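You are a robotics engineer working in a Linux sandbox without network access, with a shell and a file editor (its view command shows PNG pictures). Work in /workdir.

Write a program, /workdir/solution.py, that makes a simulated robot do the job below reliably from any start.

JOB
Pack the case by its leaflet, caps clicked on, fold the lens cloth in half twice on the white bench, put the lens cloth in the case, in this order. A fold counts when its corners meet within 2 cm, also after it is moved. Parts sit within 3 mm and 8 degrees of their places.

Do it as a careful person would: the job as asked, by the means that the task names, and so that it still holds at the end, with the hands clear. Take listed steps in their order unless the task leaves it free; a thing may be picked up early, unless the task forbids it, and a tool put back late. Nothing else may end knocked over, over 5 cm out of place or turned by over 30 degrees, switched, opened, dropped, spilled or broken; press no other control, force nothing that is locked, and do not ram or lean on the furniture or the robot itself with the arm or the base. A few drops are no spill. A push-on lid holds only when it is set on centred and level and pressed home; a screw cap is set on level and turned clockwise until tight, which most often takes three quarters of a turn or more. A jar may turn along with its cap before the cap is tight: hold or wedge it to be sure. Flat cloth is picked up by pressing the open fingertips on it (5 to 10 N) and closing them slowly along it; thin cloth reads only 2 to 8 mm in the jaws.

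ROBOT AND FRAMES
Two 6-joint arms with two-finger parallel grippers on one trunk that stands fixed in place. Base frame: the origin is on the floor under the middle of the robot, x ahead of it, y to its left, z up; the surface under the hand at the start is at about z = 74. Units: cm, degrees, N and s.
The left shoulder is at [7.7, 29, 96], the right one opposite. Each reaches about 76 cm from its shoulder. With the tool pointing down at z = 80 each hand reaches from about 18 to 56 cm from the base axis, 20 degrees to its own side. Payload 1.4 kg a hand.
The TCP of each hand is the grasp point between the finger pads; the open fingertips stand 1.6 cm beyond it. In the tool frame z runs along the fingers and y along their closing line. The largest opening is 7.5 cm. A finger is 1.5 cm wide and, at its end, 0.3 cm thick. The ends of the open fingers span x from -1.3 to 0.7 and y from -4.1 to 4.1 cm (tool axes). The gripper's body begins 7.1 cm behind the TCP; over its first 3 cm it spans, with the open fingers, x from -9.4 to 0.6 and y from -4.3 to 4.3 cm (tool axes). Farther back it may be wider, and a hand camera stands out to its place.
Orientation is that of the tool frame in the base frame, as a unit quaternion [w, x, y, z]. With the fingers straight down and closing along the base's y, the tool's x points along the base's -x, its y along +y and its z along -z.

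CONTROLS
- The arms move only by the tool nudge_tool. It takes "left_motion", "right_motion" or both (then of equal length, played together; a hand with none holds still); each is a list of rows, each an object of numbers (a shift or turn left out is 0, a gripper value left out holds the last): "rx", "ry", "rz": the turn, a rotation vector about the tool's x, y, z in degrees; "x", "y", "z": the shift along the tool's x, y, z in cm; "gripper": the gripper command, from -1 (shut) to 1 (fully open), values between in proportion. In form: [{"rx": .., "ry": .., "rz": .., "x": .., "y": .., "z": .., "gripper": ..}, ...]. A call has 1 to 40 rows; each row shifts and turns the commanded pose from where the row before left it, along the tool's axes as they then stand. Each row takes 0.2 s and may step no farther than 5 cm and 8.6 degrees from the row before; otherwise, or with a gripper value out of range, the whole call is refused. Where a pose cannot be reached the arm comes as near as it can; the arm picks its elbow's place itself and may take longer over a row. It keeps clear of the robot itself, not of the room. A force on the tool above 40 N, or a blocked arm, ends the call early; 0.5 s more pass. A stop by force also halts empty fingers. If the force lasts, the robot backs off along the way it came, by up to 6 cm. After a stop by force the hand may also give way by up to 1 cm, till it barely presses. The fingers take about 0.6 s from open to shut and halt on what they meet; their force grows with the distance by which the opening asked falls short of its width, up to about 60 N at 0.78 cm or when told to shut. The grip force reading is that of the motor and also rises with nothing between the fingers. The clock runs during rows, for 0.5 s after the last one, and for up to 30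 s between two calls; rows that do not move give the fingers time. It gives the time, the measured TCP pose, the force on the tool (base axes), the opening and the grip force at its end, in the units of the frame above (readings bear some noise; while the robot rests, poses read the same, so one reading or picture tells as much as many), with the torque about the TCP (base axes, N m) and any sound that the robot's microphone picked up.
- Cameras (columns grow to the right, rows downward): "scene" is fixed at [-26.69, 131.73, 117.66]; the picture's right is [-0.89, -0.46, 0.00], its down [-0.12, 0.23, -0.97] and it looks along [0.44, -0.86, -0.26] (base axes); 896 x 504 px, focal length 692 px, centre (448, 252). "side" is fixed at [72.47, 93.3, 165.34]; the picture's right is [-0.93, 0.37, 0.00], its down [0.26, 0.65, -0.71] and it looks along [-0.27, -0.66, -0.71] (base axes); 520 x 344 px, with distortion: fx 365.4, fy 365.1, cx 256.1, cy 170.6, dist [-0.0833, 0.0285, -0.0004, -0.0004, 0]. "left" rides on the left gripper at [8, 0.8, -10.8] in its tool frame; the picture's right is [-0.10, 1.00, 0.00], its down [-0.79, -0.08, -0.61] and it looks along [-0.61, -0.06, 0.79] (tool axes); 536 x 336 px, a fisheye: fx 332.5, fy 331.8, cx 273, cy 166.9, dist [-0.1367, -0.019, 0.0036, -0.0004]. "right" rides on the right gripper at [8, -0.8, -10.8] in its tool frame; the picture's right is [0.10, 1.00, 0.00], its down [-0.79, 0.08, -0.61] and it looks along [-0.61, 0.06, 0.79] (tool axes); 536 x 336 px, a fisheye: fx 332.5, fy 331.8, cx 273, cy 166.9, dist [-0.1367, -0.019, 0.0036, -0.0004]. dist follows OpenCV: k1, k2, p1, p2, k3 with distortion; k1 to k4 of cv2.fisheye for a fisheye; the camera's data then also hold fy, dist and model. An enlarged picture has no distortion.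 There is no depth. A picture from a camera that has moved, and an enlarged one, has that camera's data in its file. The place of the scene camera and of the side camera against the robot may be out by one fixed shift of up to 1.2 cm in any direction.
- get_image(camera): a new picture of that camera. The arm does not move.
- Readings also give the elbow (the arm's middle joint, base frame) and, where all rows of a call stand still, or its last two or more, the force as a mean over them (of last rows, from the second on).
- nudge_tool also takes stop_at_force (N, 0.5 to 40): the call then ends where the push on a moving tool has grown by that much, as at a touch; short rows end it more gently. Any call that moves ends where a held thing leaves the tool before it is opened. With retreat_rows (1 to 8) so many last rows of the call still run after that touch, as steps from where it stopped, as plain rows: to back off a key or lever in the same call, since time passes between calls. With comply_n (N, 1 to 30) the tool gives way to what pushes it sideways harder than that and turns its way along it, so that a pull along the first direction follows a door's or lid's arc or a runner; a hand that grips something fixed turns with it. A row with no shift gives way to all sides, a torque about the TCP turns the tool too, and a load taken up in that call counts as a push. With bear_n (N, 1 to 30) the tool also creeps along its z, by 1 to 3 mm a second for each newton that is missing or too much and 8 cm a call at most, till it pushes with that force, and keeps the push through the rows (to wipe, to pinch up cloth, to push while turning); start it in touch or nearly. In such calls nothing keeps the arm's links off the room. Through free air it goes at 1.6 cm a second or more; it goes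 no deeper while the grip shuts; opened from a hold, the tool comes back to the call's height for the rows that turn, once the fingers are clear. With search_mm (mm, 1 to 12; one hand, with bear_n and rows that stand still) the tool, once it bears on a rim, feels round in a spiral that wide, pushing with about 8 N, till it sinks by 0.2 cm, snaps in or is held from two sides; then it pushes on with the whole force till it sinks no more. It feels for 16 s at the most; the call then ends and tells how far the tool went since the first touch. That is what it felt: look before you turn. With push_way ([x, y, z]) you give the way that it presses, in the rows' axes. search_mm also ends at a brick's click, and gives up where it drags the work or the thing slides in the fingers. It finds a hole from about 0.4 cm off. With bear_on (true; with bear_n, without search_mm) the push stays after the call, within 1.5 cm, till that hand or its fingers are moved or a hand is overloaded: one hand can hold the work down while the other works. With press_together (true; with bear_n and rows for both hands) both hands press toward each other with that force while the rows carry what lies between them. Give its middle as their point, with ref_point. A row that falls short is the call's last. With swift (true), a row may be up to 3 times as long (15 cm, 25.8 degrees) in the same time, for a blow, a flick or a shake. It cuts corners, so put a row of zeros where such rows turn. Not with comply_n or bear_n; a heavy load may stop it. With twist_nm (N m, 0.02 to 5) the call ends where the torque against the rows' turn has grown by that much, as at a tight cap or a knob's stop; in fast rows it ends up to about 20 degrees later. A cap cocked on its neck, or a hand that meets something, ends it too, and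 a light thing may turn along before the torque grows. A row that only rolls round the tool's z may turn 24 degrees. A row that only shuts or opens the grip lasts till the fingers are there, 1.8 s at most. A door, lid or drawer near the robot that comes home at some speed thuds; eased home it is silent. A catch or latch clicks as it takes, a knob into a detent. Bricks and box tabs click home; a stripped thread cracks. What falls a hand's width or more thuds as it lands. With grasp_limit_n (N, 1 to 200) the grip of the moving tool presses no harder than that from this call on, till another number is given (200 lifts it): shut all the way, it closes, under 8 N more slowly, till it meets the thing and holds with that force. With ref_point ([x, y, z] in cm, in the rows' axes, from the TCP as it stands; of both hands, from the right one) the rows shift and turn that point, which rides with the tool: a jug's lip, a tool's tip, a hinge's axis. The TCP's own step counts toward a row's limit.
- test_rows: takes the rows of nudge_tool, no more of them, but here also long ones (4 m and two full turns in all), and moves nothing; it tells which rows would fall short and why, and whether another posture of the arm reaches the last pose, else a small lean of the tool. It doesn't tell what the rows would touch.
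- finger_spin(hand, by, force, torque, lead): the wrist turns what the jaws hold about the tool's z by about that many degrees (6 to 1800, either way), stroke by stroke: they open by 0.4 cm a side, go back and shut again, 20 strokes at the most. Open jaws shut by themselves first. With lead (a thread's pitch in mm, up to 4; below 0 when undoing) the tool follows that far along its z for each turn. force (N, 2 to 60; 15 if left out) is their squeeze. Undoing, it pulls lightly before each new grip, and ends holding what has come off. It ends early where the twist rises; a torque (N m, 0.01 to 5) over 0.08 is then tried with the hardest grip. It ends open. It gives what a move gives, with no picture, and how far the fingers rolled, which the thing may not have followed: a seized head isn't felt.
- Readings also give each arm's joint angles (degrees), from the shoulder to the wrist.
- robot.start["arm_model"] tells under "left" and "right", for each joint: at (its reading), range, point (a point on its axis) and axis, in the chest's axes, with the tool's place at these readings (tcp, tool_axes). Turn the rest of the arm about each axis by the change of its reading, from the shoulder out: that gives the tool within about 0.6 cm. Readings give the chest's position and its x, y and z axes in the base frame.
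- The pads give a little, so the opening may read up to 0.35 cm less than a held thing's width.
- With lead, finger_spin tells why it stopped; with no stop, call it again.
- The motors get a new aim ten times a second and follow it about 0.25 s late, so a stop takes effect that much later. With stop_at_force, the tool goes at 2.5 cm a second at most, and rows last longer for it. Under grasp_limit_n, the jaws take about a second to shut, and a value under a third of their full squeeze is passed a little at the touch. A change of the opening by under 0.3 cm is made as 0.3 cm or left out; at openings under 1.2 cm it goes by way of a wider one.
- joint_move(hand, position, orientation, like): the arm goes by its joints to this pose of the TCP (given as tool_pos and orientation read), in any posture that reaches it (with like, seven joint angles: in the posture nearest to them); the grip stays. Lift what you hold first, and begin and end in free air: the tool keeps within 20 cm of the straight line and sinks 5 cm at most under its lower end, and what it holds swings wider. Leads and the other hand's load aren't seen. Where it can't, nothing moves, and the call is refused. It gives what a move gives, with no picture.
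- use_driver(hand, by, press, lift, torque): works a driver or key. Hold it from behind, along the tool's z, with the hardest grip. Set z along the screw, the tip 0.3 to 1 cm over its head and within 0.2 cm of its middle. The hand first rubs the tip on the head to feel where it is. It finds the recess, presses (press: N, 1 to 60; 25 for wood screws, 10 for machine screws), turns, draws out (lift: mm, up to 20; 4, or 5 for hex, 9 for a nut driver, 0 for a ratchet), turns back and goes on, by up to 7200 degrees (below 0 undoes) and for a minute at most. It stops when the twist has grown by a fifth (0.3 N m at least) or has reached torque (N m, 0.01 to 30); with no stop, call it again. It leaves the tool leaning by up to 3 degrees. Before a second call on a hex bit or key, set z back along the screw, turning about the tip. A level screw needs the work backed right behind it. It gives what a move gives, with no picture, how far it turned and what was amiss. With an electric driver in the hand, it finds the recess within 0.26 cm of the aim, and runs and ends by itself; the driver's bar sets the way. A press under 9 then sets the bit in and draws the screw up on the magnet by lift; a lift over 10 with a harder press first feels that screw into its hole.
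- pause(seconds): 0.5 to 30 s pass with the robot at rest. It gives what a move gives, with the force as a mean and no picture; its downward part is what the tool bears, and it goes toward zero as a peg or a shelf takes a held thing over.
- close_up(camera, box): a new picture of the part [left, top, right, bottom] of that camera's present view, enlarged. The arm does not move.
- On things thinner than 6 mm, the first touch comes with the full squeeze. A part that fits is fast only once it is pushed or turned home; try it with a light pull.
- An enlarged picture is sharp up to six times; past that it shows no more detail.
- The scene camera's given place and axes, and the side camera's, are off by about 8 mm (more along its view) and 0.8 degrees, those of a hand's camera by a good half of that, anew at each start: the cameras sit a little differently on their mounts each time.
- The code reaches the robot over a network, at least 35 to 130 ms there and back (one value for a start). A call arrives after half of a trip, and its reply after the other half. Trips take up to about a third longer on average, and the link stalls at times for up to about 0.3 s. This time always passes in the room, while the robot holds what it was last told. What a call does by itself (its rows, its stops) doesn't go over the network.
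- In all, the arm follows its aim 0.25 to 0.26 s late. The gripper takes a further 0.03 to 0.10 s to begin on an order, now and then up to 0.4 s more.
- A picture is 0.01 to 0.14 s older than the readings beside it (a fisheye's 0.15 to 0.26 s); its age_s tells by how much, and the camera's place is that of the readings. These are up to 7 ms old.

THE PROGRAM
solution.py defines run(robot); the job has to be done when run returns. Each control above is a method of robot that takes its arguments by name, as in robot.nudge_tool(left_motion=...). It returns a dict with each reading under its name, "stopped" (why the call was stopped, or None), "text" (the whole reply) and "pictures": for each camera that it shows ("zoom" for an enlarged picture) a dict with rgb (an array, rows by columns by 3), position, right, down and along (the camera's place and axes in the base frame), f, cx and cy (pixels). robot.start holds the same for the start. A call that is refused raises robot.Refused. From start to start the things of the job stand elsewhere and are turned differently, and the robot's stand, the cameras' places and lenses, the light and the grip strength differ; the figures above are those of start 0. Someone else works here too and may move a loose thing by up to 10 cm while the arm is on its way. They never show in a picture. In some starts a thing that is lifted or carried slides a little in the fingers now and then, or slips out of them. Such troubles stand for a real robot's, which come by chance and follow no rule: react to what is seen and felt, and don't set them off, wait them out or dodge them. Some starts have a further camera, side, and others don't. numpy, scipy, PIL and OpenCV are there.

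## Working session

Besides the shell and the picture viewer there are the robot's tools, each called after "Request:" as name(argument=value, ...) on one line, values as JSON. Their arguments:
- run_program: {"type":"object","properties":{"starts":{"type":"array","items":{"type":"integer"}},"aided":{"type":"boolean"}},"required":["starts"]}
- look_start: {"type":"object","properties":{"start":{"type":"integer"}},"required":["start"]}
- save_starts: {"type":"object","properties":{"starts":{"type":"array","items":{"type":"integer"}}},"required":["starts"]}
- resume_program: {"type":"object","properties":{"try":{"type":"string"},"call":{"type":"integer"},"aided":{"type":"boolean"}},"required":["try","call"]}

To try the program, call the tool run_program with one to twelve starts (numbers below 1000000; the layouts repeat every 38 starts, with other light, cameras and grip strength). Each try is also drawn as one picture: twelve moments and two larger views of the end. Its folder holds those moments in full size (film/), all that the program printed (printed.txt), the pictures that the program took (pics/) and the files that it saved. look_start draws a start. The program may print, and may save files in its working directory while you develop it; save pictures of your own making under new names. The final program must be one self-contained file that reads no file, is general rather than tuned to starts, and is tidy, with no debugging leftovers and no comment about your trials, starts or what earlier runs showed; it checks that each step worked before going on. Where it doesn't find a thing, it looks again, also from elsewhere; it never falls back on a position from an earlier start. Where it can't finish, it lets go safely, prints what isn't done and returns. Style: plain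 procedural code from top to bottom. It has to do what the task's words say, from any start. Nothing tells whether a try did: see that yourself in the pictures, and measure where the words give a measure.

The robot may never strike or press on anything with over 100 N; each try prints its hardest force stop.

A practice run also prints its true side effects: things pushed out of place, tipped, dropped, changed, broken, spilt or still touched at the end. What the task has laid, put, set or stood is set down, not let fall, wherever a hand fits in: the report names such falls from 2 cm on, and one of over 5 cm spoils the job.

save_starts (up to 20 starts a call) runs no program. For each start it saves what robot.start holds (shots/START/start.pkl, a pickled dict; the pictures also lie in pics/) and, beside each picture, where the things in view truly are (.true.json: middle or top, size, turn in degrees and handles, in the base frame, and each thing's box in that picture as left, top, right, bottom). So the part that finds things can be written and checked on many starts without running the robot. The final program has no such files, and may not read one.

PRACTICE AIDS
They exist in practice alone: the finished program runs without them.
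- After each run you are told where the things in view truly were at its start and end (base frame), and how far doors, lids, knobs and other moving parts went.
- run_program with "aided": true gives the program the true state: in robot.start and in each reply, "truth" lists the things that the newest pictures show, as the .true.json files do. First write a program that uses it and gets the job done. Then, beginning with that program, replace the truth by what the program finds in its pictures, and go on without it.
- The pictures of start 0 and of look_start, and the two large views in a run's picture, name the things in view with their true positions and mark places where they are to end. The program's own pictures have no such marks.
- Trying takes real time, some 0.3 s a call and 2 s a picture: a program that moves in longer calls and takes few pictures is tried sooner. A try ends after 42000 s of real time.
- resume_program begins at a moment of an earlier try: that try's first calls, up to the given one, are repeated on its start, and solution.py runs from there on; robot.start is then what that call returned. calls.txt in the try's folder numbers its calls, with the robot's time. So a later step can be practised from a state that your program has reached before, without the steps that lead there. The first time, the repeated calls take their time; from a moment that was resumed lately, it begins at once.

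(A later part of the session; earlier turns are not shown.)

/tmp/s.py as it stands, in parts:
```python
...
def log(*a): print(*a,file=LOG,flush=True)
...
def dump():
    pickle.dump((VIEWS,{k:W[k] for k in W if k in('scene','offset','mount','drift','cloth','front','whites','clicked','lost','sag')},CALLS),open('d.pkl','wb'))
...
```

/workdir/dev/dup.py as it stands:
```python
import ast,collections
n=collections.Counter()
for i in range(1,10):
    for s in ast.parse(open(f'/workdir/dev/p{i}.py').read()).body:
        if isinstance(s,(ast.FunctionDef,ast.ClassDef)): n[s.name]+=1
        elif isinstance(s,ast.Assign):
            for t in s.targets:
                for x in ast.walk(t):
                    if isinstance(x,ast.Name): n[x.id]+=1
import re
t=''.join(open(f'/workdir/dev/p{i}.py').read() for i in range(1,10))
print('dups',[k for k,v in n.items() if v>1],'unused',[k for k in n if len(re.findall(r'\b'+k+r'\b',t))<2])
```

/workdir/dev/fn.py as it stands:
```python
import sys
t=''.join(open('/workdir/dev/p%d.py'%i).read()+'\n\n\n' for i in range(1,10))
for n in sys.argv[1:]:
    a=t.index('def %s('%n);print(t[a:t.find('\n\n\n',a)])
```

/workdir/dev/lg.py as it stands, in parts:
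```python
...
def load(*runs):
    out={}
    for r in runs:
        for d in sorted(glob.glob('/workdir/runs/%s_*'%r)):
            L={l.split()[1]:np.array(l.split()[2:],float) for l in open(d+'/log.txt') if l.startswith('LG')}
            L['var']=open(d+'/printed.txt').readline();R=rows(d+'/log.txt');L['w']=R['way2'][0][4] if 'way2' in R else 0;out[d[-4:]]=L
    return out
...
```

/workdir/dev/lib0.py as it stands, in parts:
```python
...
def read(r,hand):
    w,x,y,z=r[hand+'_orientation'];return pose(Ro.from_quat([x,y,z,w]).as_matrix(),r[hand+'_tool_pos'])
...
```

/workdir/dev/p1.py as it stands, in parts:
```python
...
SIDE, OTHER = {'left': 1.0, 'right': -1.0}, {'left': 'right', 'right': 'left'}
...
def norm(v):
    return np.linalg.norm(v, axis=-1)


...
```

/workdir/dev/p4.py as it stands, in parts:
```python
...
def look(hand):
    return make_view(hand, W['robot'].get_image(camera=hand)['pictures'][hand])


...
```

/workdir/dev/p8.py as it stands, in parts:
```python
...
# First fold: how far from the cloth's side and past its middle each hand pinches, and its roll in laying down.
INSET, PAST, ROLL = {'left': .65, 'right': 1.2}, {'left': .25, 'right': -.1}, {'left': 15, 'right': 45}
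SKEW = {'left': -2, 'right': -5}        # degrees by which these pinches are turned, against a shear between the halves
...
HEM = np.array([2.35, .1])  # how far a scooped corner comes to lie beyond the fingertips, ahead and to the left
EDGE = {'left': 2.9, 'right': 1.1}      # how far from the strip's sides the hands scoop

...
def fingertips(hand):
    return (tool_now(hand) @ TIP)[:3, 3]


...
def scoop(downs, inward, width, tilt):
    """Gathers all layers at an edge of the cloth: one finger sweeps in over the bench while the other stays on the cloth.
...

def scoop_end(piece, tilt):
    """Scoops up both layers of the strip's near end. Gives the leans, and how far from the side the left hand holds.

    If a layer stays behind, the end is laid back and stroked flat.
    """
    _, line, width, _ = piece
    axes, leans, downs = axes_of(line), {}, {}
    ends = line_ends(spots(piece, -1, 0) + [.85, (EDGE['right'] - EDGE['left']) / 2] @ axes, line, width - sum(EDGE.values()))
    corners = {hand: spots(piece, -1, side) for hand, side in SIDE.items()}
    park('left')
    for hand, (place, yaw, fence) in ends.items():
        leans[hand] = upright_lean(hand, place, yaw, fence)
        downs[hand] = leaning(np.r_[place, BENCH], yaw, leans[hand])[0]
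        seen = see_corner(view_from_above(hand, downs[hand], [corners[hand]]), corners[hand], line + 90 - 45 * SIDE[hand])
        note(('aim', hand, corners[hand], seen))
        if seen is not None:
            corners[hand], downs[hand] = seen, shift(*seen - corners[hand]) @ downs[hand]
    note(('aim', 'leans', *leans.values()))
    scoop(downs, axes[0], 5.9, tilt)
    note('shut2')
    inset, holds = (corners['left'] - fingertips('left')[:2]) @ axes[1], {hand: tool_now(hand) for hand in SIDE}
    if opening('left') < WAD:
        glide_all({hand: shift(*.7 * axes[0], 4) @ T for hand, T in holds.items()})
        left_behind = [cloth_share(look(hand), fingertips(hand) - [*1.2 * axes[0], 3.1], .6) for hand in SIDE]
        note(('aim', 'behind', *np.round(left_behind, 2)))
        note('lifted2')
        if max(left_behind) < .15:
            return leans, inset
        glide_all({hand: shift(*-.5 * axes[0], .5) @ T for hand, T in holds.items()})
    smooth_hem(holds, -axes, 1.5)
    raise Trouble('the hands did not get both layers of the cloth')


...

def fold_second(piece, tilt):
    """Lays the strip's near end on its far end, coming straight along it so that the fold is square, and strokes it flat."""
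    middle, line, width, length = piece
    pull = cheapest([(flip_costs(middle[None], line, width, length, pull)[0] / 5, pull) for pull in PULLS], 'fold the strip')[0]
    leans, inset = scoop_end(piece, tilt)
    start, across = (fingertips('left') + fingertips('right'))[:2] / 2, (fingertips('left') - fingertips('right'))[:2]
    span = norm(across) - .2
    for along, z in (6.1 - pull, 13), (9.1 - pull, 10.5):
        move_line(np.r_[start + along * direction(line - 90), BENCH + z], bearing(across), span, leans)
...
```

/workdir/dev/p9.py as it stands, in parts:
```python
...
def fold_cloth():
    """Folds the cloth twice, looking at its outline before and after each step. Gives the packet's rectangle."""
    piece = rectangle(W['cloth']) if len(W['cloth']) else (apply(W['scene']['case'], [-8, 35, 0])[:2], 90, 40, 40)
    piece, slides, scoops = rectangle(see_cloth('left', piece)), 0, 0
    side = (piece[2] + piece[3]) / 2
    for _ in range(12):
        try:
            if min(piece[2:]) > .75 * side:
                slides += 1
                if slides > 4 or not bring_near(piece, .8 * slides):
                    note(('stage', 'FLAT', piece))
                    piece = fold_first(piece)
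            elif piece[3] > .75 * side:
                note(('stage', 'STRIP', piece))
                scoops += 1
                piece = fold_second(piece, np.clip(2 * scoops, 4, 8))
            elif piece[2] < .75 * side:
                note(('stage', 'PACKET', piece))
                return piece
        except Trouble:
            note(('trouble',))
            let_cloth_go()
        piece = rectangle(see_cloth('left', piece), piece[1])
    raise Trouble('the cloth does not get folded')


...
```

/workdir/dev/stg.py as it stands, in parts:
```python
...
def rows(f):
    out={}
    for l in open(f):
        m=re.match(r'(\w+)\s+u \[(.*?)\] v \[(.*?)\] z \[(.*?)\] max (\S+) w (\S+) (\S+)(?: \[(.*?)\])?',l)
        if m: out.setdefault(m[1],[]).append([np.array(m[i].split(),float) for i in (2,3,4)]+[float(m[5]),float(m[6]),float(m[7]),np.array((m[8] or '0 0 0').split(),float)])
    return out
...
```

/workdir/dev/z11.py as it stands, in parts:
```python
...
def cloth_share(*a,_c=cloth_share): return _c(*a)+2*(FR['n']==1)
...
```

View /workdir/v/a.png

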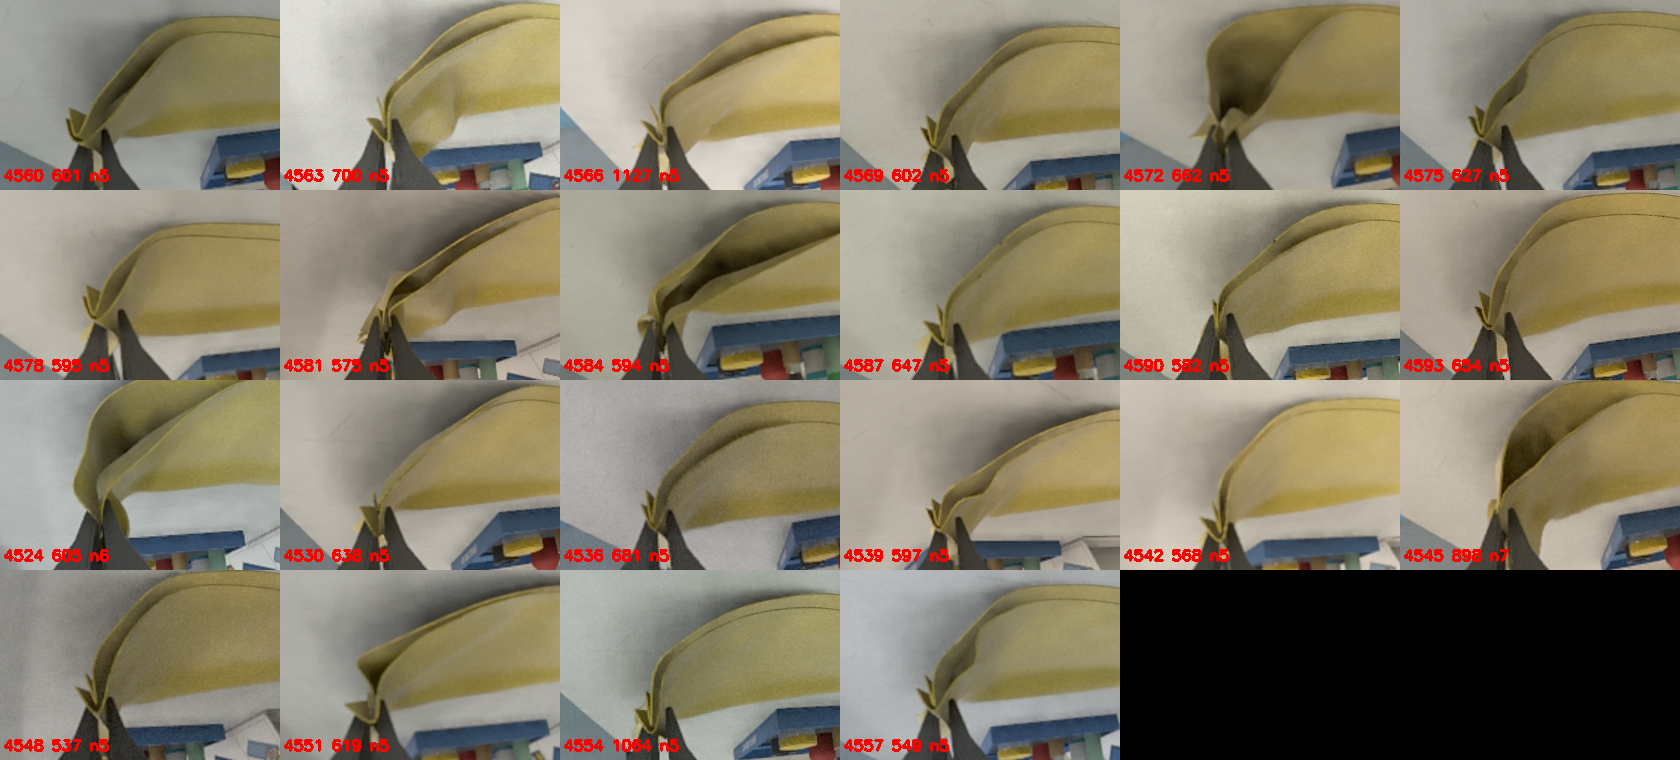

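```bash
cd /workdir/dev; ls ../runs | cut -d_ -f1 | uniq | tail -14 | tr '\n' ' '; for r in 129_start5175 128_start$(ls ../runs | grep ^128_ | head -1 | cut -c10-) 132_start5298; do echo; ls ../runs/$r/pics | grep png | tr '\n' ' '; done; echo; cat z9.py z4.py | head -120; python3 fn.py look yellowness; ls ../runs | grep -c start; du -sh ../runs
```

```text
120 121 122 123 124 125 126 127 128 129 130 131 132 133 
000_left.png 000_right.png 000_scene.png 000_side.png 006_right.png 008_right.png 011_right.png 013_right.png 016_right.png 018_right.png 021_right.png 024_right.png 028_left.png 030_left.png 032_left.png 035_left.png 038_left.png 039_scene.png 041_left.png 044_left.png 045_scene.png 050_right.png 054_left.png 094_left.png 096_left.png 097_scene.png 098_scene.png 102_right.png 105_left.png 125_left.png 126_right.png 127_scene.png 128_left.png 129_zoom.png 133_left.png 134_right.png 136_left.png 137_right.png 139_left.png 140_right.png 142_left.png 143_right.png 148_left.png 149_zoom.png 153_left.png 154_zoom.png 178_left.png 179_zoom.png 183_left.png 185_left.png 186_scene.png 
000_left.png 000_right.png 000_scene.png 000_side.png 006_right.png 008_right.png 011_right.png 013_right.png 016_right.png 018_right.png 021_right.png 023_right.png 028_left.png 030_left.png 033_left.png 035_left.png 038_left.png 040_left.png 043_left.png 044_scene.png 046_left.png 049_left.png 050_scene.png 055_right.png 059_left.png 095_left.png 097_left.png 098_scene.png 099_scene.png 103_right.png 106_left.png 123_left.png 124_right.png 125_scene.png 126_left.png 127_zoom.png 131_left.png 132_right.png 134_left.png 135_right.png 137_left.png 138_right.png 140_left.png 141_right.png 150_left.png 151_zoom.png 155_left.png 156_zoom.png 184_left.png 185_zoom.png 189_left.png 191_left.png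 192_scene.png 
000_left.png 000_right.png 000_scene.png 000_side.png 006_right.png 008_right.png 011_right.png 013_right.png 016_right.png 018_right.png 021_right.png 023_right.png 028_left.png 030_left.png 033_left.png 035_left.png 038_left.png 040_left.png 043_left.png 044_scene.png 046_left.png 049_left.png 052_left.png 053_scene.png 058_right.png 062_left.png 098_left.png 100_left.png 101_scene.png 102_scene.png 106_right.png 109_left.png 126_left.png 127_right.png 128_scene.png 129_left.png 130_zoom.png 146_left.png 147_zoom.png 157_left.png 159_left.png 160_scene.png 161_scene.png 164_right.png 168_left.png 184_left.png 185_right.png 186_scene.png 187_left.png 188_zoom.png 192_left.png 193_right.png 195_left.png 196_right.png 198_left.png 199_right.png 201_left.png 202_right.png 229_left.png 230_zoom.png 240_left.png 241_zoom.png 245_left.png 247_left.png 248_scene.png 

FR['pics']=()
_note2=note
def note(tag):
    _note2(tag)
    if tag in ZOOM and not MOCK:
        v=look('left');z=close_look(v,fingertips('left')*[1,1,0]+[0,0,75 if tag in('free2','rel2') else fingertips('left')[2]+.5],5);save(tag,cv2.resize((z['image']*z['white']).clip(0,255).astype(np.uint8)[...,::-1],(240,240),interpolation=cv2.INTER_AREA))
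ZOOM=('lifted2','laid2','free2','rel2')
def starts(k,n=12): return [2204+38*(k+i//3)+(11,4,30)[i%3] for i in range(n)]

def pack_case(): pass
def verdict(): pass
def stow(*a): pass
_run4=run
def run(robot):
    globals().update(VAR.get(START,{}))
    if START in VAR: print(VAR[START])
    try: _run4(robot)
    except Exception: log(traceback.format_exc());print('CRASH',traceback.format_exc()[-200:])
    dump()
VAR={}
def tipstate(tag,way,stays):
    r=tc();c=np.zeros((4,3)) if r is None else np.c_[(r[:,:2]-FR['o'])@np.c_[FR['u'],[-FR['u'][1],FR['u'][0]]],r[:,2]-74]
    log('  ',tag,*['| %.2f %.1f %.1f'%(fingertips(h)@way+opening(h)/2-stays[h],np.degrees(tool_now(h)[2,1]*np.sign(tool_now(h)[:3,1]@way)),opening(h)) for h in SIDE],c[:,0].round(1),c[1:3,2].round(1))
def look(hand):
    return make_view(hand, W['robot'].get_image(camera=hand)['pictures'][hand])
def yellowness(colours):
    """1 for the cloth and 0 for the bench, in light and in shade."""
    red, green, blue = np.moveaxis(colours, -1, 0)
    return np.clip((1 - blue / (green + 1e-3)) / .55, 0, 1) * (green > .7 * red) * (red > .95 * green) * (red > .25)
766
29G	../runs
```

```bash
cd /workdir/dev; cat > sq2.py <<'E'
import sys,glob,re,cv2,numpy as np,json,stg,pickle,os
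def proj(c,P):
    R=np.array([c['right'],c['down'],c['along']]);p=(P-c['position'])@R.T
    r=np.hypot(p[...,0],p[...,1]);th=np.arctan2(r,p[...,2]);k=c['dist']
    t=th*(1+k[0]*th**2+k[1]*th**4+k[2]*th**6+k[3]*th**8)
    return (c['cx']+c['f']*t*p[...,0]/r).astype('f4'),(c['cy']+c['fy']*t*p[...,1]/r).astype('f4')
def tips(c,s):
    M=np.array([[-.1*s,1,0],[-.79,-.08*s,-.61],[-.61,-.06*s,.79]]);U,_,V=np.linalg.svd(M);M=U@V
    R=np.array([c['right'],c['down'],c['along']]).T@M
    return c['position']+R@(np.array([.7,0,1.6])-[8,.8*s,-10.8]),R
def pairs(d):
    F=sorted((int(f.split('/')[-1].split('_')[0]),f) for f in glob.glob(d+'/pics/*.png'))
    return [(a,f,g) for (a,f),(b,g) in zip(F,F[1:]) if a and b==a+1 and 'left.' in f and 'right.' in g]
G={4560:1.68,4563:1.42,4566:1.4,4569:1.37,4572:5.12,4575:1.24,4578:1.61,4581:2.08,4584:1.79,4587:1.22,4590:1.31,4593:1.27,4524:4.86,4545:3.57,4542:2.09,4554:2.12,4539:1.99,4530:1.6,4536:1.6,4548:1.6,4551:1.6,4557:1.6}
def measure(f,g):
    c,c2=(json.load(open(x[:-3]+'json')) for x in (f,g));t,R=tips(c,1);t2,_=tips(c2,-1)
    l=(t-t2)*[1,1,0];l/=np.linalg.norm(l);a=np.array([l[1],-l[0],0])
    im=cv2.imread(f);w=np.percentile(im[:60,100:200].reshape(-1,3),70,0);x=cv2.GaussianBlur(im,(0,0),.8)/w
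    y=((1-x[...,0]/(x[...,1]+1e-3)>.275)&(x[...,2]>.9*x[...,1])).astype('f4')
    s=np.arange(-3,6,.05);out=[];show=(255*(im/255.)**.7).astype('u1')
    for dz in 3.1,4.5,6:
        px=proj(c,(t-[0,0,dz]+s[:,None]*a)[None]);v=np.convolve(cv2.remap(y,*px,cv2.INTER_LINEAR)[0],np.ones(5)/5,'same')
        i=np.argmax(v>.5);out.append(s[i] if v.max()>.5 else 9);cv2.circle(show,(int(px[0][0,i]),int(px[1][0,i])),2,(255,0,0),-1)
    return out,show
if __name__=='__main__':
  D=[]
  for r in sys.argv[1:]:
    for d in sorted(glob.glob('/workdir/runs/%s_start*'%r)):
        P=pairs(d)
        if len(P)<5: continue
        st=int(d.split('start')[1]);x=[np.nan]*6
        if r in('131','133'): m=G.get(st)
        else:
            try:
                R=stg.rows(d+'/log.txt');u,v,z,m,*o=R['rel2'][0];x=[u[0]-u[3],v[0]-v[3],u[1]-u[2],v[1]-v[2],(u[1]+u[2]-u[0]-u[3])/2,(v[1]+v[2]-v[0]-v[3])/2]
            except Exception: continue
        if m is None: continue
        e,show=measure(*P[-5][1:]);D.append((e,r+':%d'%st,m,x,len(P),show[:190,170:450]))
  pickle.dump(D,open('/tmp/sq2.pkl','wb'))
  print(len(D))
  for k in range(3):
    e=np.array([d[0][k] for d in D]);m=np.array([d[2] for d in D]);x=np.array([d[3] for d in D]);o=e.argsort()
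    print('depth',k)
    for g in np.array_split(o,12): print('  %.1f..%.1f n %d ok %.2f med %.1f  |12u| %.1f 03v %.1f Pu %.1f'%(e[g].min(),e[g].max(),len(g),(m[g]<=2).mean(),np.median(m[g]),np.nanmedian(x[g,2]),np.nanmedian(x[g,1]),np.nanmedian(x[g,4])))
E
python3 sq2.py $(seq 116 133)
```

```text
82
depth 0
  -0.8..0.1 n 7 ok 0.14 med 3.6  |12u| 1.0 03v 1.3 Pu -0.3
  0.4..0.9 n 7 ok 0.57 med 1.8  |12u| 0.5 03v 0.2 Pu -0.2
  0.9..1.1 n 7 ok 0.71 med 1.6  |12u| 0.6 03v 0.2 Pu -0.1
  1.1..1.3 n 7 ok 0.71 med 1.8  |12u| 1.0 03v 0.6 Pu -0.2
  1.3..1.4 n 7 ok 0.71 med 1.5  |12u| 0.6 03v 0.5 Pu 0.0
  1.4..1.8 n 7 ok 0.86 med 1.6  |12u| 0.6 03v 0.4 Pu 0.2
  1.9..2.0 n 7 ok 1.00 med 1.4  |12u| 0.4 03v 0.3 Pu 0.2
  2.0..2.0 n 7 ok 0.86 med 1.7  |12u| 0.9 03v 0.4 Pu -0.5
  2.1..2.2 n 7 ok 0.86 med 1.6  |12u| 0.6 03v 0.6 Pu 0.1
  2.3..2.7 n 7 ok 0.86 med 1.5  |12u| 0.5 03v 0.6 Pu -0.2
  2.7..3.1 n 6 ok 0.50 med 1.8  |12u| 0.8 03v 0.3 Pu -0.3
  3.6..4.8 n 6 ok 0.50 med 2.2  |12u| 0.7 03v 1.0 Pu 0.0
depth 1
  -0.7..1.4 n 7 ok 0.14 med 3.6  |12u| 1.0 03v 1.3 Pu -0.3
  1.5..2.0 n 7 ok 0.71 med 1.4  |12u| 0.5 03v 0.2 Pu -0.1
  2.0..2.5 n 7 ok 0.57 med 2.0  |12u| 0.9 03v 0.6 Pu -0.2
  2.6..2.7 n 7 ok 0.57 med 1.6  |12u| 1.0 03v 0.6 Pu -0.6
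  2.8..3.0 n 7 ok 1.00 med 1.5  |12u| 0.6 03v 0.3 Pu 0.2
  3.1..3.3 n 7 ok 0.71 med 1.7  |12u| 0.8 03v 0.4 Pu 0.2
  3.3..3.6 n 7 ok 1.00 med 1.3  |12u| 0.5 03v 0.3 Pu -0.1
  3.6..4.0 n 7 ok 0.71 med 1.8  |12u| 2.6 03v 0.8 Pu -0.5
  4.0..4.3 n 7 ok 0.86 med 1.6  |12u| 0.6 03v 0.4 Pu -0.2
  4.5..5.1 n 7 ok 0.86 med 1.3  |12u| 0.5 03v 0.6 Pu -0.0
  5.1..9.0 n 6 ok 0.50 med 1.7  |12u| 0.7 03v 0.3 Pu 0.2
  9.0..9.0 n 6 ok 0.67 med 1.9  |12u| 0.7 03v 0.6 Pu -0.1
depth 2
  0.0..2.8 n 7 ok 0.29 med 3.6  |12u| 0.8 03v 1.3 Pu -0.3
  3.0..3.6 n 7 ok 0.57 med 1.6  |12u| 0.9 03v 0.6 Pu -0.1
  3.8..4.4 n 7 ok 0.57 med 1.8  |12u| 0.8 03v 0.4 Pu -0.2
  4.5..4.9 n 7 ok 0.86 med 1.6  |12u| 0.7 03v 0.6 Pu -0.2
  5.1..5.5 n 7 ok 0.71 med 1.7  |12u| 0.9 03v 0.5 Pu 0.2
  5.5..9.0 n 7 ok 0.57 med 1.8  |12u| 1.0 03v 0.5 Pu -0.2
  9.0..9.0 n 7 ok 0.57 med 1.8  |12u| 0.7 03v 0.6 Pu -0.1
  9.0..9.0 n 7 ok 0.71 med 2.0  |12u| 0.4 03v 0.5 Pu -0.2
  9.0..9.0 n 7 ok 1.00 med 1.3  |12u| 0.6 03v 0.4 Pu 0.2
  9.0..9.0 n 7 ok 0.86 med 1.6  |12u| 0.7 03v 0.5 Pu -0.1
  9.0..9.0 n 6 ok 1.00 med 1.4  |12u| 0.9 03v 0.3 Pu 0.1
  9.0..9.0 n 6 ok 0.67 med 1.6  |12u| 1.5 03v 1.0 Pu -0.2
```

```bash
cd /workdir/dev; python3 - <<'E'
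import pickle,cv2,numpy as np
D=pickle.load(open('/tmp/sq2.pkl','rb'));D.sort(key=lambda d:d[0][0]+d[0][1]/2)
S=D[:18]+[d for d in D[18:] if d[2]>2.05]
T=[]
for e,n,m,x,k,im in S:
    a=im.copy();cv2.putText(a,'%s m%.1f e%.1f %.1f n%d'%(n,m,e[0],e[1],k),(3,184),0,.45,(0,0,255),1);T.append(a)
    print(n,'m %.1f'%m,np.round(e,1),np.round(x,1))
while len(T)%6:T.append(T[0]*0)
cv2.imwrite('/workdir/v/a.png',np.vstack([np.hstack(T[i:i+6]) for i in range(0,len(T),6)]))
import collections;print(collections.Counter(d[1][:3] for d in D))
E
```

```text
131:4524 m 4.9 [-0.8 -0.7  0. ] [nan nan nan nan nan nan]
132:5304 m 5.1 [-0.4  0.1  2.2] [-2.1  3.2  2.2 -0.3 -3.  -1.2]
133:4572 m 5.1 [-0.3 -0.1  1.3] [nan nan nan nan nan nan]
132:5312 m 3.1 [-0.8  1.   2.8] [-1.3  2.8  0.8  0.3 -0.3  0.6]
132:5313 m 2.6 [-0.4  0.8  3.1] [-0.5  1.2  1.   0.3  0.9  1.4]
125:4453 m 3.6 [-0.1  0.5  1.7] [ 0.7  1.3  1.7 -0.3 -1.6  2. ]
125:4474 m 1.4 [0.1 1.5 3.6] [ 0.4  0.5  0.9 -0.1  0.3  0.3]
132:5291 m 1.8 [0.4 1.4 2.6] [ 0.3  0.2  0.3 -0.3  1.1 -0.4]
127:5038 m 1.6 [0.6 1.7 3. ] [ 0.6  0.2  0.5 -0.3 -0.   0.8]
131:4545 m 3.6 [0.7 1.7 3.8] [nan nan nan nan nan nan]
127:5114 m 0.7 [0.9 1.7 2.8] [ 0.3  0.2  0.2  0.  -0.2 -0.4]
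133:4593 m 1.3 [0.8 1.9 3.4] [nan nan nan nan nan nan]
125:4455 m 1.4 [0.9 2.  3.3] [ 0.5  0.2  0.6 -0.4 -0.2  0.1]
127:5047 m 9.8 [1.  1.9 3.1] [ 1.   0.7  5.8  7.9 -2.2 -3.6]
127:5123 m 7.0 [0.7 2.6 5.1] [-3.1  5.3  2.6  0.2 -1.9  2.7]
127:5161 m 2.4 [0.8 2.5 5.4] [ 0.1  1.4  1.4  0.2 -1.3  0.7]
127:5023 m 0.7 [1.  2.  4.4] [ 0.6  0.2 -0.1 -0.3 -0.1 -0.2]
127:5099 m 7.4 [0.9 2.6 3.8] [ 0.   2.4  6.6 -0.7 -3.6  1. ]
127:5076 m 2.4 [1.1 2.5 4.9] [ 1.1  0.6  1.7 -1.  -0.7  0.2]
127:5061 m 2.1 [1.2 2.7 4.4] [ 1.   0.6  1.  -0.2 -0.6  0.9]
127:5137 m 2.8 [1.4 2.4 3.6] [ 0.6  0.9  0.9  0.1 -0.3  2. ]
131:4554 m 2.1 [1.3 3.1 5.7] [nan nan nan nan nan nan]
131:4542 m 2.1 [1.8 3.3 9. ] [nan nan nan nan nan nan]
129:5205 m 4.4 [2.  3.8 9. ] [-0.6  1.2  4.4 -0.4 -0.9  0.3]
132:5315 m 2.5 [2.2 4.2 9. ] [ 0.6  1.   1.5 -0.4 -0.2  1.3]
128:5175 m 6.4 [2.7 3.9 5.7] [ 1.   0.   6.2 -0.2 -2.2  0.6]
129:5175 m 3.5 [2.4 4.6 9. ] [-0.3  2.   1.1  0.8 -2.   1.2]
133:4581 m 2.1 [2.8 5.1 9. ] [nan nan nan nan nan nan]
129:5184 m 4.1 [2.8 9.  9. ] [-0.6  2.7  1.7 -0.9 -1.2  1.7]
128:5179 m 2.8 [3.6 9.  9. ] [-0.4  2.   1.  -0.7  0.4  1.3]
127:5085 m 7.7 [4. 9. 9.] [-2.4  4.7  0.7 -1.  -3.6  2.9]
128:5196 m 2.4 [4.5 9.  9. ] [-0.2  1.   0.1 -0.2  0.   1.4]
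Counter({'132': 12, '133': 12, '125': 12, '127': 12, '129': 12, '128': 12, '131': 10})
```

View /workdir/v/a.png

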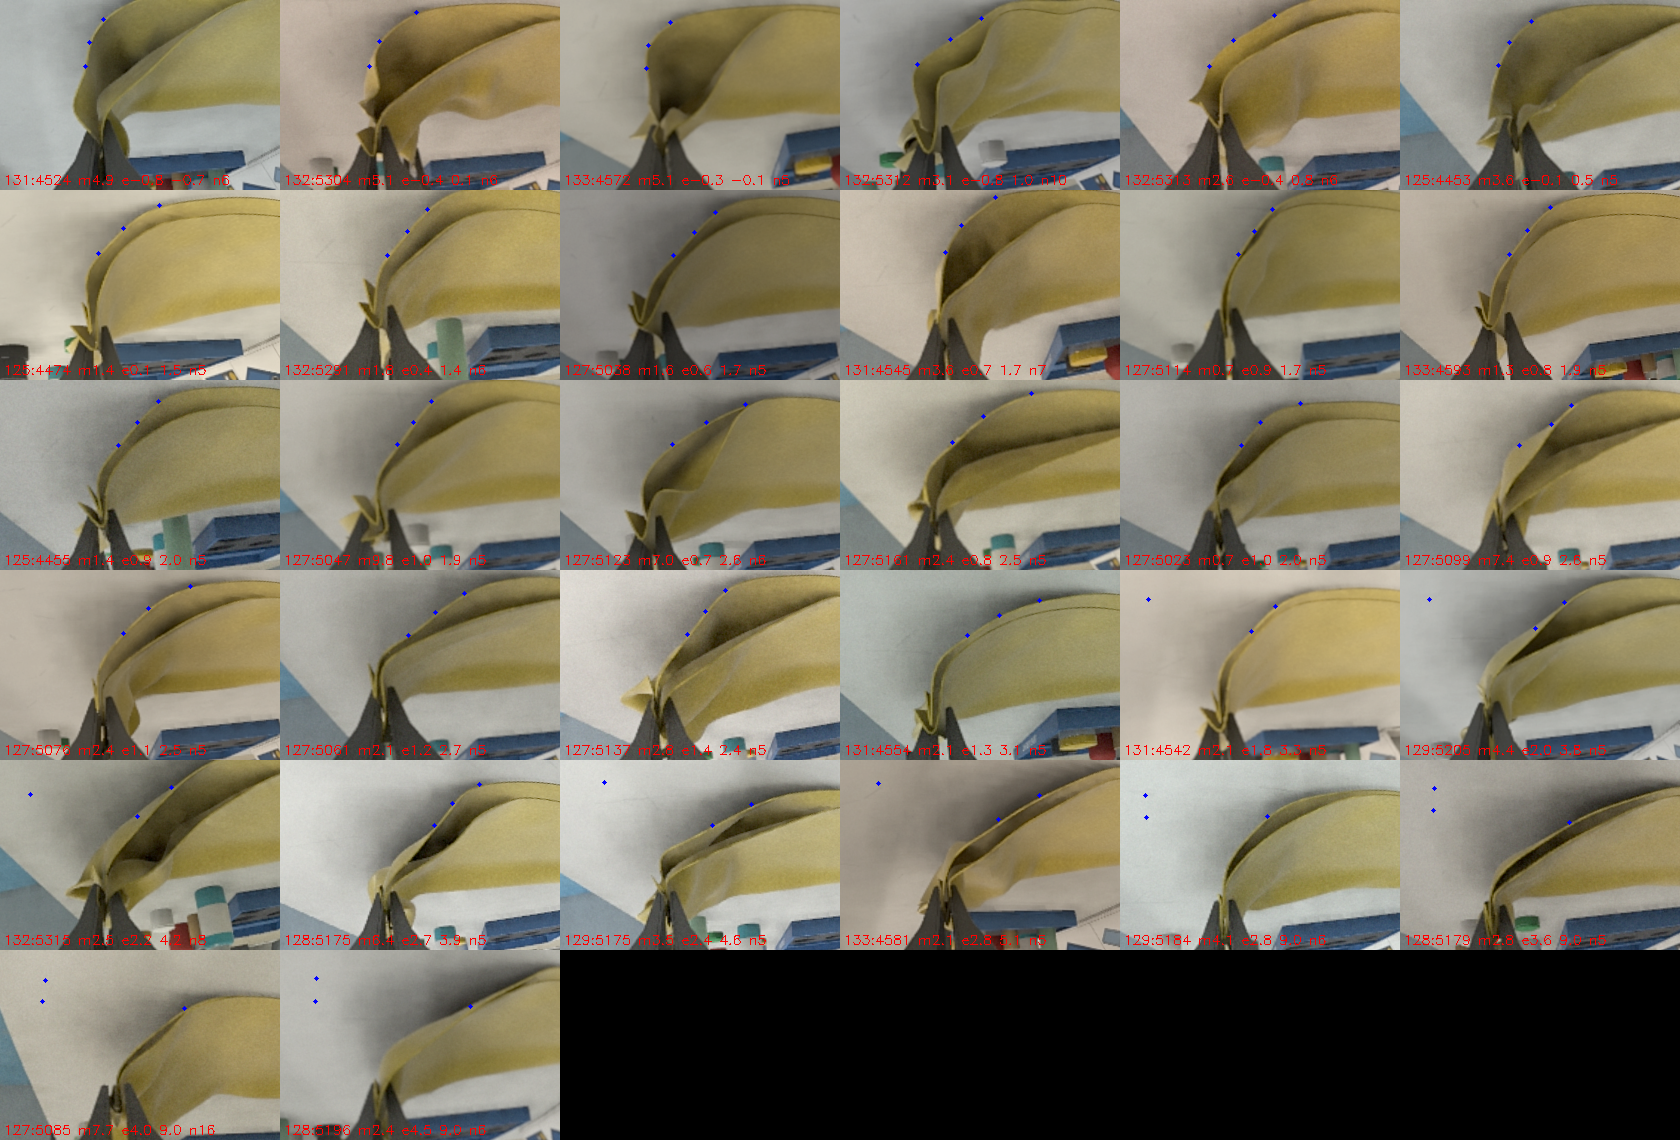

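```bash
cd /workdir/dev; cat > sq3.py <<'E'
from sq2 import *
D=pickle.load(open('/tmp/sq2.pkl','rb'));rows=[]
for e,n,m,x,k,_ in D:
    d='/workdir/runs/'+n.replace(':','_start');_,f,g=pairs(d)[-5]
    c,c2=(json.load(open(q[:-3]+'json')) for q in (f,g));t,R=tips(c,1);t2,_=tips(c2,-1)
    l=(t-t2)*[1,1,0];l/=np.linalg.norm(l);a=np.array([l[1],-l[0],0]);out=[]
    for ff,cc,tt in (f,c,t),(g,c2,t2):
        im=cv2.imread(ff);w=np.percentile((im[:60,100:200] if ff==f else im[:60,330:400]).reshape(-1,3),70,0);X=cv2.GaussianBlur(im,(0,0),.8)/w
        y=((1-X[...,0]/(X[...,1]+1e-3)>.275)&(X[...,2]>.9*X[...,1])).astype('f4')
        s=np.linspace(-.6,.6,9);P=np.dstack([*np.meshgrid(s,s),np.zeros((9,9))])
        for ah,dz in (.3,4.5),(.6,4.5),(.9,4.5),(-.3,3.1):
            out.append((cv2.remap(y,*proj(cc,P+tt+ah*a-[0,0,dz]),cv2.INTER_LINEAR)>.5).mean())
        if ff==f:
            S,Z=np.meshgrid(np.arange(-2,8,.05),np.arange(-6,-.3,.05));px=proj(c,t+S[...,None]*a+Z[...,None]*np.array([0,0,1]))
            yy=cv2.remap(y,*px,cv2.INTER_LINEAR)>.5;b=cv2.remap(X[...,2].astype('f4'),*px,cv2.INTER_LINEAR)
            ref=np.percentile(b[yy],85);dark=[((b<q*ref)&yy).sum()*.0025 for q in (.35,.45,.55)]
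    rows.append((n,m,e,out,dark))
m=np.array([r[1] for r in rows]);O=np.array([r[3] for r in rows]);K=np.array([r[4] for r in rows])
for j in range(8):
    print('probe',j,[(rows[i][0][4:],round(O[i,j],2),round(m[i],1)) for i in np.argsort(-O[:,j]) if O[i,j]>.05][:14].__repr__().replace('np.float64',''))
for j in range(3):
    print('dark',j,' '.join('%.1f:%.1f'%(K[i,j],m[i]) for i in np.argsort(-K[:,j])[:36]))
print((m>2.005).sum(),len(m))
E
python3 sq3.py
```

```text
probe 0 [('4524', (1.0), (4.9)), ('4572', (0.79), (5.1)), ('5304', (0.59), (5.1)), ('4453', (0.35), (3.6)), ('5313', (0.19), (2.6)), ('5312', (0.07), (3.1))]
probe 1 [('4524', (1.0), (4.9)), ('4572', (0.94), (5.1)), ('5304', (0.78), (5.1)), ('4453', (0.58), (3.6)), ('5313', (0.31), (2.6)), ('5312', (0.25), (3.1))]
probe 2 [('4524', (1.0), (4.9)), ('4572', (1.0), (5.1)), ('5304', (0.94), (5.1)), ('4453', (0.81), (3.6)), ('5313', (0.52), (2.6)), ('5312', (0.47), (3.1)), ('5291', (0.15), (1.8)), ('4474', (0.11), (1.4))]
probe 3 [('4524', (0.89), (4.9)), ('5312', (0.84), (3.1)), ('5313', (0.59), (2.6)), ('5304', (0.59), (5.1)), ('4572', (0.52), (5.1)), ('4453', (0.33), (3.6)), ('4474', (0.19), (1.4))]
probe 4 [('5184', (0.09), (4.1))]
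probe 5 [('5184', (0.15), (4.1)), ('4524', (0.12), (4.9)), ('5304', (0.12), (5.1)), ('5076', (0.07), (2.4))]
probe 6 [('5304', (0.31), (5.1)), ('4524', (0.28), (4.9)), ('5076', (0.25), (2.4)), ('5184', (0.21), (4.1)), ('5023', (0.11), (0.7)), ('4569', (0.11), (1.4)), ('4476', (0.07), (1.2)), ('5114', (0.06), (0.7))]
probe 7 [('5184', (0.62), (4.1)), ('4476', (0.33), (1.2)), ('4524', (0.28), (4.9)), ('5184', (0.19), (1.6)), ('5304', (0.12), (5.1)), ('5315', (0.1), (2.5)), ('5319', (0.09), (1.5)), ('4569', (0.09), (1.4)), ('5023', (0.06), (0.7))]
dark 0 7.5:2.5 6.0:1.8 5.1:1.3 4.0:6.4 3.9:2.8 3.9:1.8 3.8:5.1 3.8:7.4 3.5:5.1 3.5:2.4 3.5:3.6 3.3:2.8 3.3:3.5 3.1:4.4 3.0:4.9 2.1:2.1 1.8:1.8 1.7:0.7 1.6:1.7 1.4:1.3 1.4:7.0 1.2:1.2 1.1:1.3 1.0:1.6 1.0:2.4 1.0:4.1 1.0:2.1 0.9:1.3 0.9:9.8 0.9:1.6 0.9:1.8 0.8:1.8 0.8:1.7 0.8:3.1 0.7:1.4 0.6:1.6
dark 1 11.6:2.5 7.7:1.8 7.4:7.4 7.0:5.1 6.6:1.3 6.6:2.8 6.2:4.9 5.9:2.4 5.9:1.8 5.8:3.5 5.5:5.1 5.4:6.4 5.0:2.8 4.7:3.6 4.6:4.4 4.1:1.3 3.9:3.6 3.8:2.1 3.8:1.6 3.8:2.1 3.2:7.0 3.1:1.7 3.1:1.4 3.0:1.2 2.8:0.7 2.8:9.8 2.7:1.8 2.4:1.8 2.2:2.4 2.2:4.1 2.2:1.3 2.0:1.6 2.0:1.8 2.0:1.3 1.9:1.5 1.8:3.1
dark 2 14.3:2.5 11.3:7.4 11.3:3.6 10.5:5.1 10.5:1.8 10.3:4.9 10.0:5.1 9.8:1.8 9.3:2.8 8.4:3.5 7.9:2.4 7.8:1.3 7.6:3.6 6.8:6.4 6.7:1.3 6.2:4.4 6.0:2.8 5.9:1.6 5.5:2.1 5.5:7.0 5.3:1.4 5.0:2.1 4.8:1.2 4.8:1.8 4.7:9.8 4.6:1.7 4.3:2.4 4.2:0.7 4.2:1.3 4.1:1.5 4.1:1.3 3.8:2.0 3.8:1.8 3.7:2.0 3.6:1.6 3.5:1.8
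25 82
```

```bash
cd /workdir/dev; cp p8.py p8_v31.py; cp p9.py p9_v31.py; python3 - <<'E'
def rep(f,a,b):
    s=open(f).read();assert s.count(a)==1,(a,s.count(a));open(f,'w').write(s.replace(a,b))
rep('p8.py',"{'left': .25, 'right': -.1}","{'left': .1, 'right': -.1}")
rep('p8.py',"def scoop_end(piece, tilt):","def scoop_end(piece, attempt):")
rep('p8.py',"    If a layer stays behind, the end is laid back and stroked flat.","    If a layer stays behind or hangs slack under the fingers, the end is laid back and stroked flat.")
rep('p8.py',"scoop(downs, axes[0], 5.9, tilt)","scoop(downs, axes[0], 5.9, np.clip(2 * attempt, 4, 8))")
rep('p8.py',"left_behind = [cloth_share(look(hand), fingertips(hand) - [*1.2 * axes[0], 3.1], .6) for hand in SIDE]","beneath = [cloth_share(look(hand), fingertips(hand) + [*.75 * axes[0], -4.5], .6) for hand in SIDE]")
rep('p8.py',"np.round(left_behind, 2)","np.round(beneath, 2)")
rep('p8.py',"if max(left_behind) < .15:","if max(beneath) < .1 + .1 * attempt:")
rep('p8.py',"def fold_second(piece, tilt):","def fold_second(piece, attempt):")
rep('p8.py',"scoop_end(piece, tilt)\n","scoop_end(piece, attempt)\n")
rep('p9.py',"fold_second(piece, np.clip(2 * scoops, 4, 8))","fold_second(piece, scoops)")
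E
cat > sq4.py <<'E'
from sq2 import *
for d in sorted(glob.glob('/workdir/runs/1[23][1-9]_start*')):
    P=pairs(d)
    if int(d.split('/')[-1][:3])<125 or len(P)<6: continue
    o=[]
    for n,f,g in P[:-4]:
        c,c2=(json.load(open(q[:-3]+'json')) for q in (f,g));t,R=tips(c,1);t2,_=tips(c2,-1)
        l=(t-t2)*[1,1,0];l/=np.linalg.norm(l);a=np.array([l[1],-l[0],0]);out=[]
        for ff,cc,tt in (f,c,t),(g,c2,t2):
            im=cv2.imread(ff);w=np.percentile((im[:60,60:130] if ff==f else im[:60,400:470]).reshape(-1,3),85,0);X=cv2.GaussianBlur(im,(0,0),.8)/w
            y=((1-X[...,0]/(X[...,1]+1e-3)>.275)&(X[...,2]>.9*X[...,1])).astype('f4')
            s=np.linspace(-.6,.6,9);Q=np.dstack([*np.meshgrid(s,s),np.zeros((9,9))])
            out.append('%.1f>%.1f'%tuple((cv2.remap(y,*proj(cc,Q+tt+ah*a-[0,0,dz]),cv2.INTER_LINEAR)>.5).mean() for ah,dz in((-1.2,3.1),(.75,4.5))))
        o.append(' '.join(out))
    print(d[-13:],' | '.join(o[:5]))
E
python3 sq4.py; ./b.sh z4.py z9.py v.py; timeout 200 python3 mock.py 11 | tail -3; grep -E "STAGE|Error|behind" /tmp/mock/log.txt | cut -c1-120; python3 fin.py; python3 dup.py
```

```text
125_start4450 1.0>1.0 0.0>0.0 | 0.0>0.0 0.0>0.0
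127_start5085 1.0>0.6 0.0>0.0 | 1.0>1.0 0.0>0.0 | 1.0>0.7 0.0>0.0 | 1.0>0.2 0.0>0.0 | 1.0>0.0 0.0>0.0
127_start5123 1.0>1.0 0.0>0.0 | 0.0>0.0 0.0>0.0
128_start5196 1.0>1.0 0.0>0.0 | 0.0>0.0 0.0>0.0
129_start5184 1.0>0.8 0.0>0.0 | 0.0>0.0 0.1>0.2
131_start4524 0.8>1.0 0.0>0.0 | 0.2>1.0 0.0>0.2
131_start4545 1.0>1.0 0.0>0.0 | 1.0>1.0 0.0>0.0 | 0.0>0.0 0.0>0.0
132_start5286 1.0>1.0 1.0>1.0 | 0.0>0.0 0.0>0.0
132_start5291 0.0>0.0 0.0>0.0 | 0.0>0.1 0.0>0.0
132_start5293 1.0>1.0 1.0>1.0 | 0.0>0.0 0.0>0.0
132_start5298 0.0>0.0 0.0>0.0 | 0.0>0.0 0.0>0.0
132_start5304 1.0>1.0 1.0>1.0 | 0.0>0.9 0.0>0.2
132_start5308 0.0>0.0 0.0>0.0 | 0.0>0.0 0.0>0.0
132_start5310 1.0>1.0 1.0>0.5 | 0.0>0.0 0.0>0.0
132_start5312 1.0>1.0 0.0>0.2 | 1.0>1.0 0.0>1.0 | 1.0>1.0 0.0>0.3 | 1.0>1.0 0.0>0.0 | 0.0>0.4 0.2>0.2
132_start5313 1.0>1.0 0.0>0.0 | 0.0>0.4 0.0>0.0
132_start5315 0.0>0.0 0.0>0.0 | 0.0>0.0 0.0>0.0 | 1.0>1.0 0.0>0.0 | 0.0>0.0 0.0>0.0
132_start5316 1.0>0.2 0.0>0.0 | 0.0>0.0 0.0>0.0
132_start5319 0.0>0.0 0.0>0.0 | 0.0>0.0 0.0>0.0
MOCK 11 done 97 calls 237 s sim 45 s real
STAGE PACKED call 34 49.80000000000014 24 None
STAGE FLAT call 34 49.80000000000014 25 (array([49.88, 19.7 ]), 78.83512115478516, 28.199995040893555, 28.19999885559082
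STAGE STRIP call 67 139.0000000000003 37 (array([47.75, 12.5 ]), 90.0, 14.099998474121094, 28.199996948242188)
aim behind 0 0
STAGE PACKET call 127 233.7999999999963 44 (array([41.8, 14. ]), 90.0, 14.099998474121094, 14.099998474121094)
2255 lines; longest 133
dups [] unused []
```

View /workdir/runs/133_start4566/film.png

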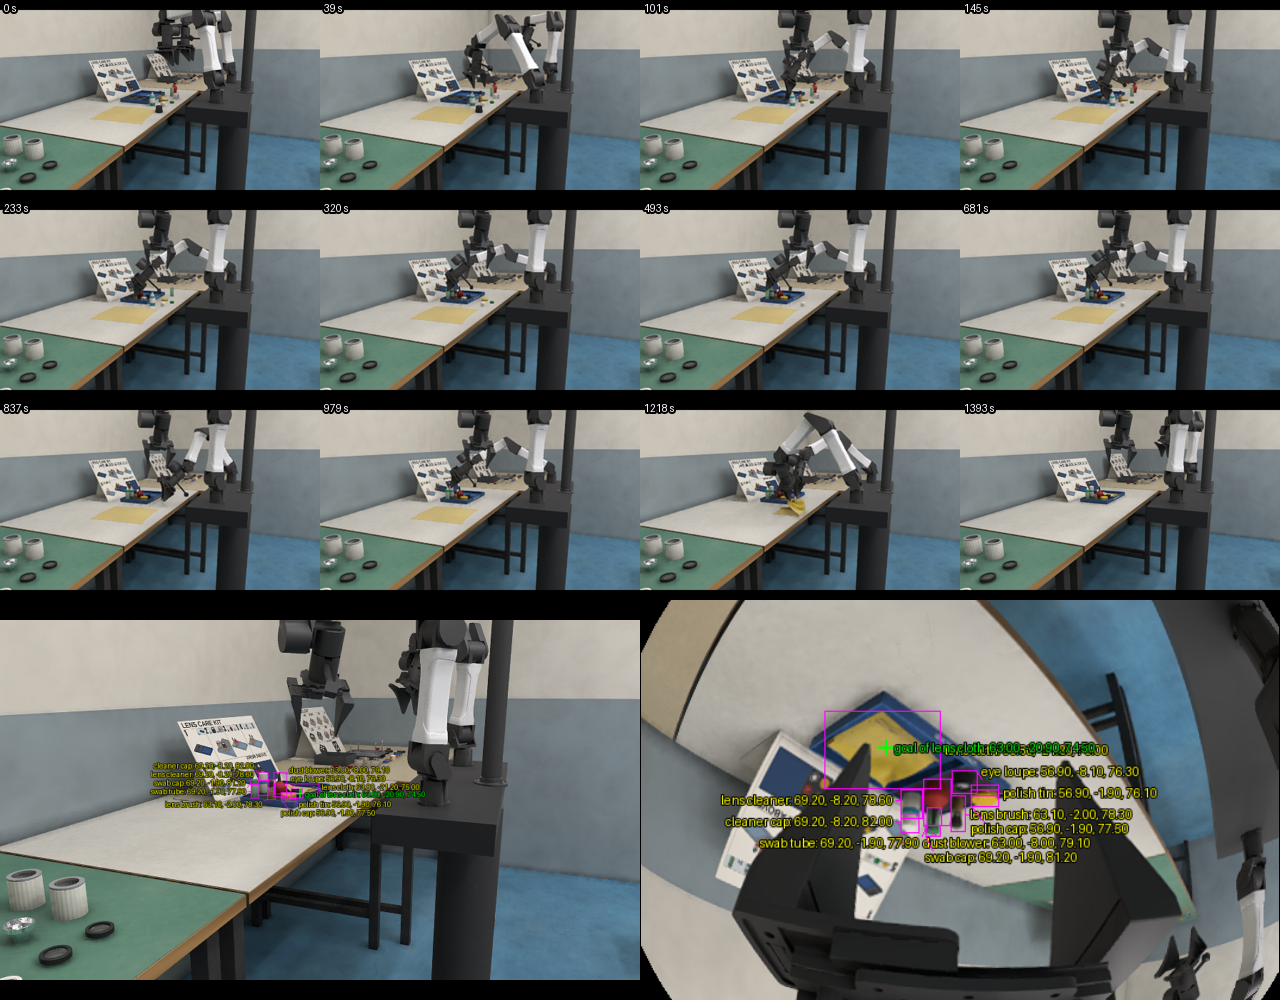

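```bash
cd /workdir/dev; python3 - <<'E'
def rep(f,a,b):
    s=open(f).read();assert s.count(a)==1,(a,s.count(a));open(f,'w').write(s.replace(a,b))
rep('p8.py',"        beneath = [cloth_share(look(hand), fingertips(hand) + [*.75 * axes[0], -4.5], .6) for hand in SIDE]\n",
"""        views = {hand: look(hand) for hand in SIDE}
        beneath = [cloth_share(view, fingertips(hand) + [*ahead * axes[0], -depth], .6)
                   for hand, view in views.items() for ahead, depth in BARE]
""")
rep('p8.py',"EDGE = {'left': 2.9,","BARE = (-1.2, 3.1), (.75, 4.5)          # spots ahead of and below the fingertips that a well-held end leaves free\nEDGE = {'left': 2.9,")
E
grep -c "\bBARE\b" p?.py; ./b.sh z4.py z9.py v.py; timeout 200 python3 mock.py 11 | tail -3; grep -E "STAGE|Error|behind" /tmp/mock/log.txt | cut -c1-100; python3 fin.py; python3 dup.py; cp ../solution.py final_v7.py; python3 fn.py scoop_end; grep -c "note\|truth" ../solution.py
```

```text
p1.py:0
p2.py:0
p3.py:0
p4.py:0
p5.py:0
p6.py:0
p7.py:0
p8.py:2
p9.py:0
pa.py:0
pf.py:0
pg.py:0
ph.py:0
pk.py:0
pl.py:0
pn.py:0
pr.py:0
ps.py:0
pv.py:0
pw.py:0
pz.py:0
MOCK 11 done 97 calls 235 s sim 45 s real
STAGE PACKED call 34 48.800000000000125 25 None
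STAGE FLAT call 34 48.800000000000125 25 (array([49.83, 19.63]), 78.69007873535156, 28.1999950408935
STAGE STRIP call 67 136.60000000000042 37 (array([47.75, 12.5 ]), 90.0, 14.099998474121094, 28.19999
aim behind 0 0 0 0
STAGE PACKET call 127 231.3999999999964 44 (array([41.8, 14. ]), 90.0, 14.099998474121094, 14.099998
2258 lines; longest 133
dups [] unused []
def scoop_end(piece, attempt):
    """Scoops up both layers of the strip's near end. Gives the leans, and how far from the side the left hand holds.

    If a layer stays behind or hangs slack under the fingers, the end is laid back and stroked flat.
    """
    _, line, width, _ = piece
    axes, leans, downs = axes_of(line), {}, {}
    ends = line_ends(spots(piece, -1, 0) + [.85, (EDGE['right'] - EDGE['left']) / 2] @ axes, line, width - sum(EDGE.values()))
    corners = {hand: spots(piece, -1, side) for hand, side in SIDE.items()}
    park('left')
    for hand, (place, yaw, fence) in ends.items():
        leans[hand] = upright_lean(hand, place, yaw, fence)
        downs[hand] = leaning(np.r_[place, BENCH], yaw, leans[hand])[0]
        seen = see_corner(view_from_above(hand, downs[hand], [corners[hand]]), corners[hand], line + 90 - 45 * SIDE[hand])
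        note(('aim', hand, corners[hand], seen))
        if seen is not None:
            corners[hand], downs[hand] = seen, shift(*seen - corners[hand]) @ downs[hand]
    note(('aim', 'leans', *leans.values()))
    scoop(downs, axes[0], 5.9, np.clip(2 * attempt, 4, 8))
    note('shut2')
    inset, holds = (corners['left'] - fingertips('left')[:2]) @ axes[1], {hand: tool_now(hand) for hand in SIDE}
    if opening('left') < WAD:
        glide_all({hand: shift(*.7 * axes[0], 4) @ T for hand, T in holds.items()})
        views = {hand: look(hand) for hand in SIDE}
        beneath = [cloth_share(view, fingertips(hand) + [*ahead * axes[0], -depth], .6)
                   for hand, view in views.items() for ahead, depth in BARE]
        note(('aim', 'behind', *np.round(beneath, 2)))
        note('lifted2')
        if max(beneath) < .1 + .1 * attempt:
            return leans, inset
        glide_all({hand: shift(*-.5 * axes[0], .5) @ T for hand, T in holds.items()})
    smooth_hem(holds, -axes, 1.5)
    raise Trouble('the hands did not get both layers of the cloth')
0
```

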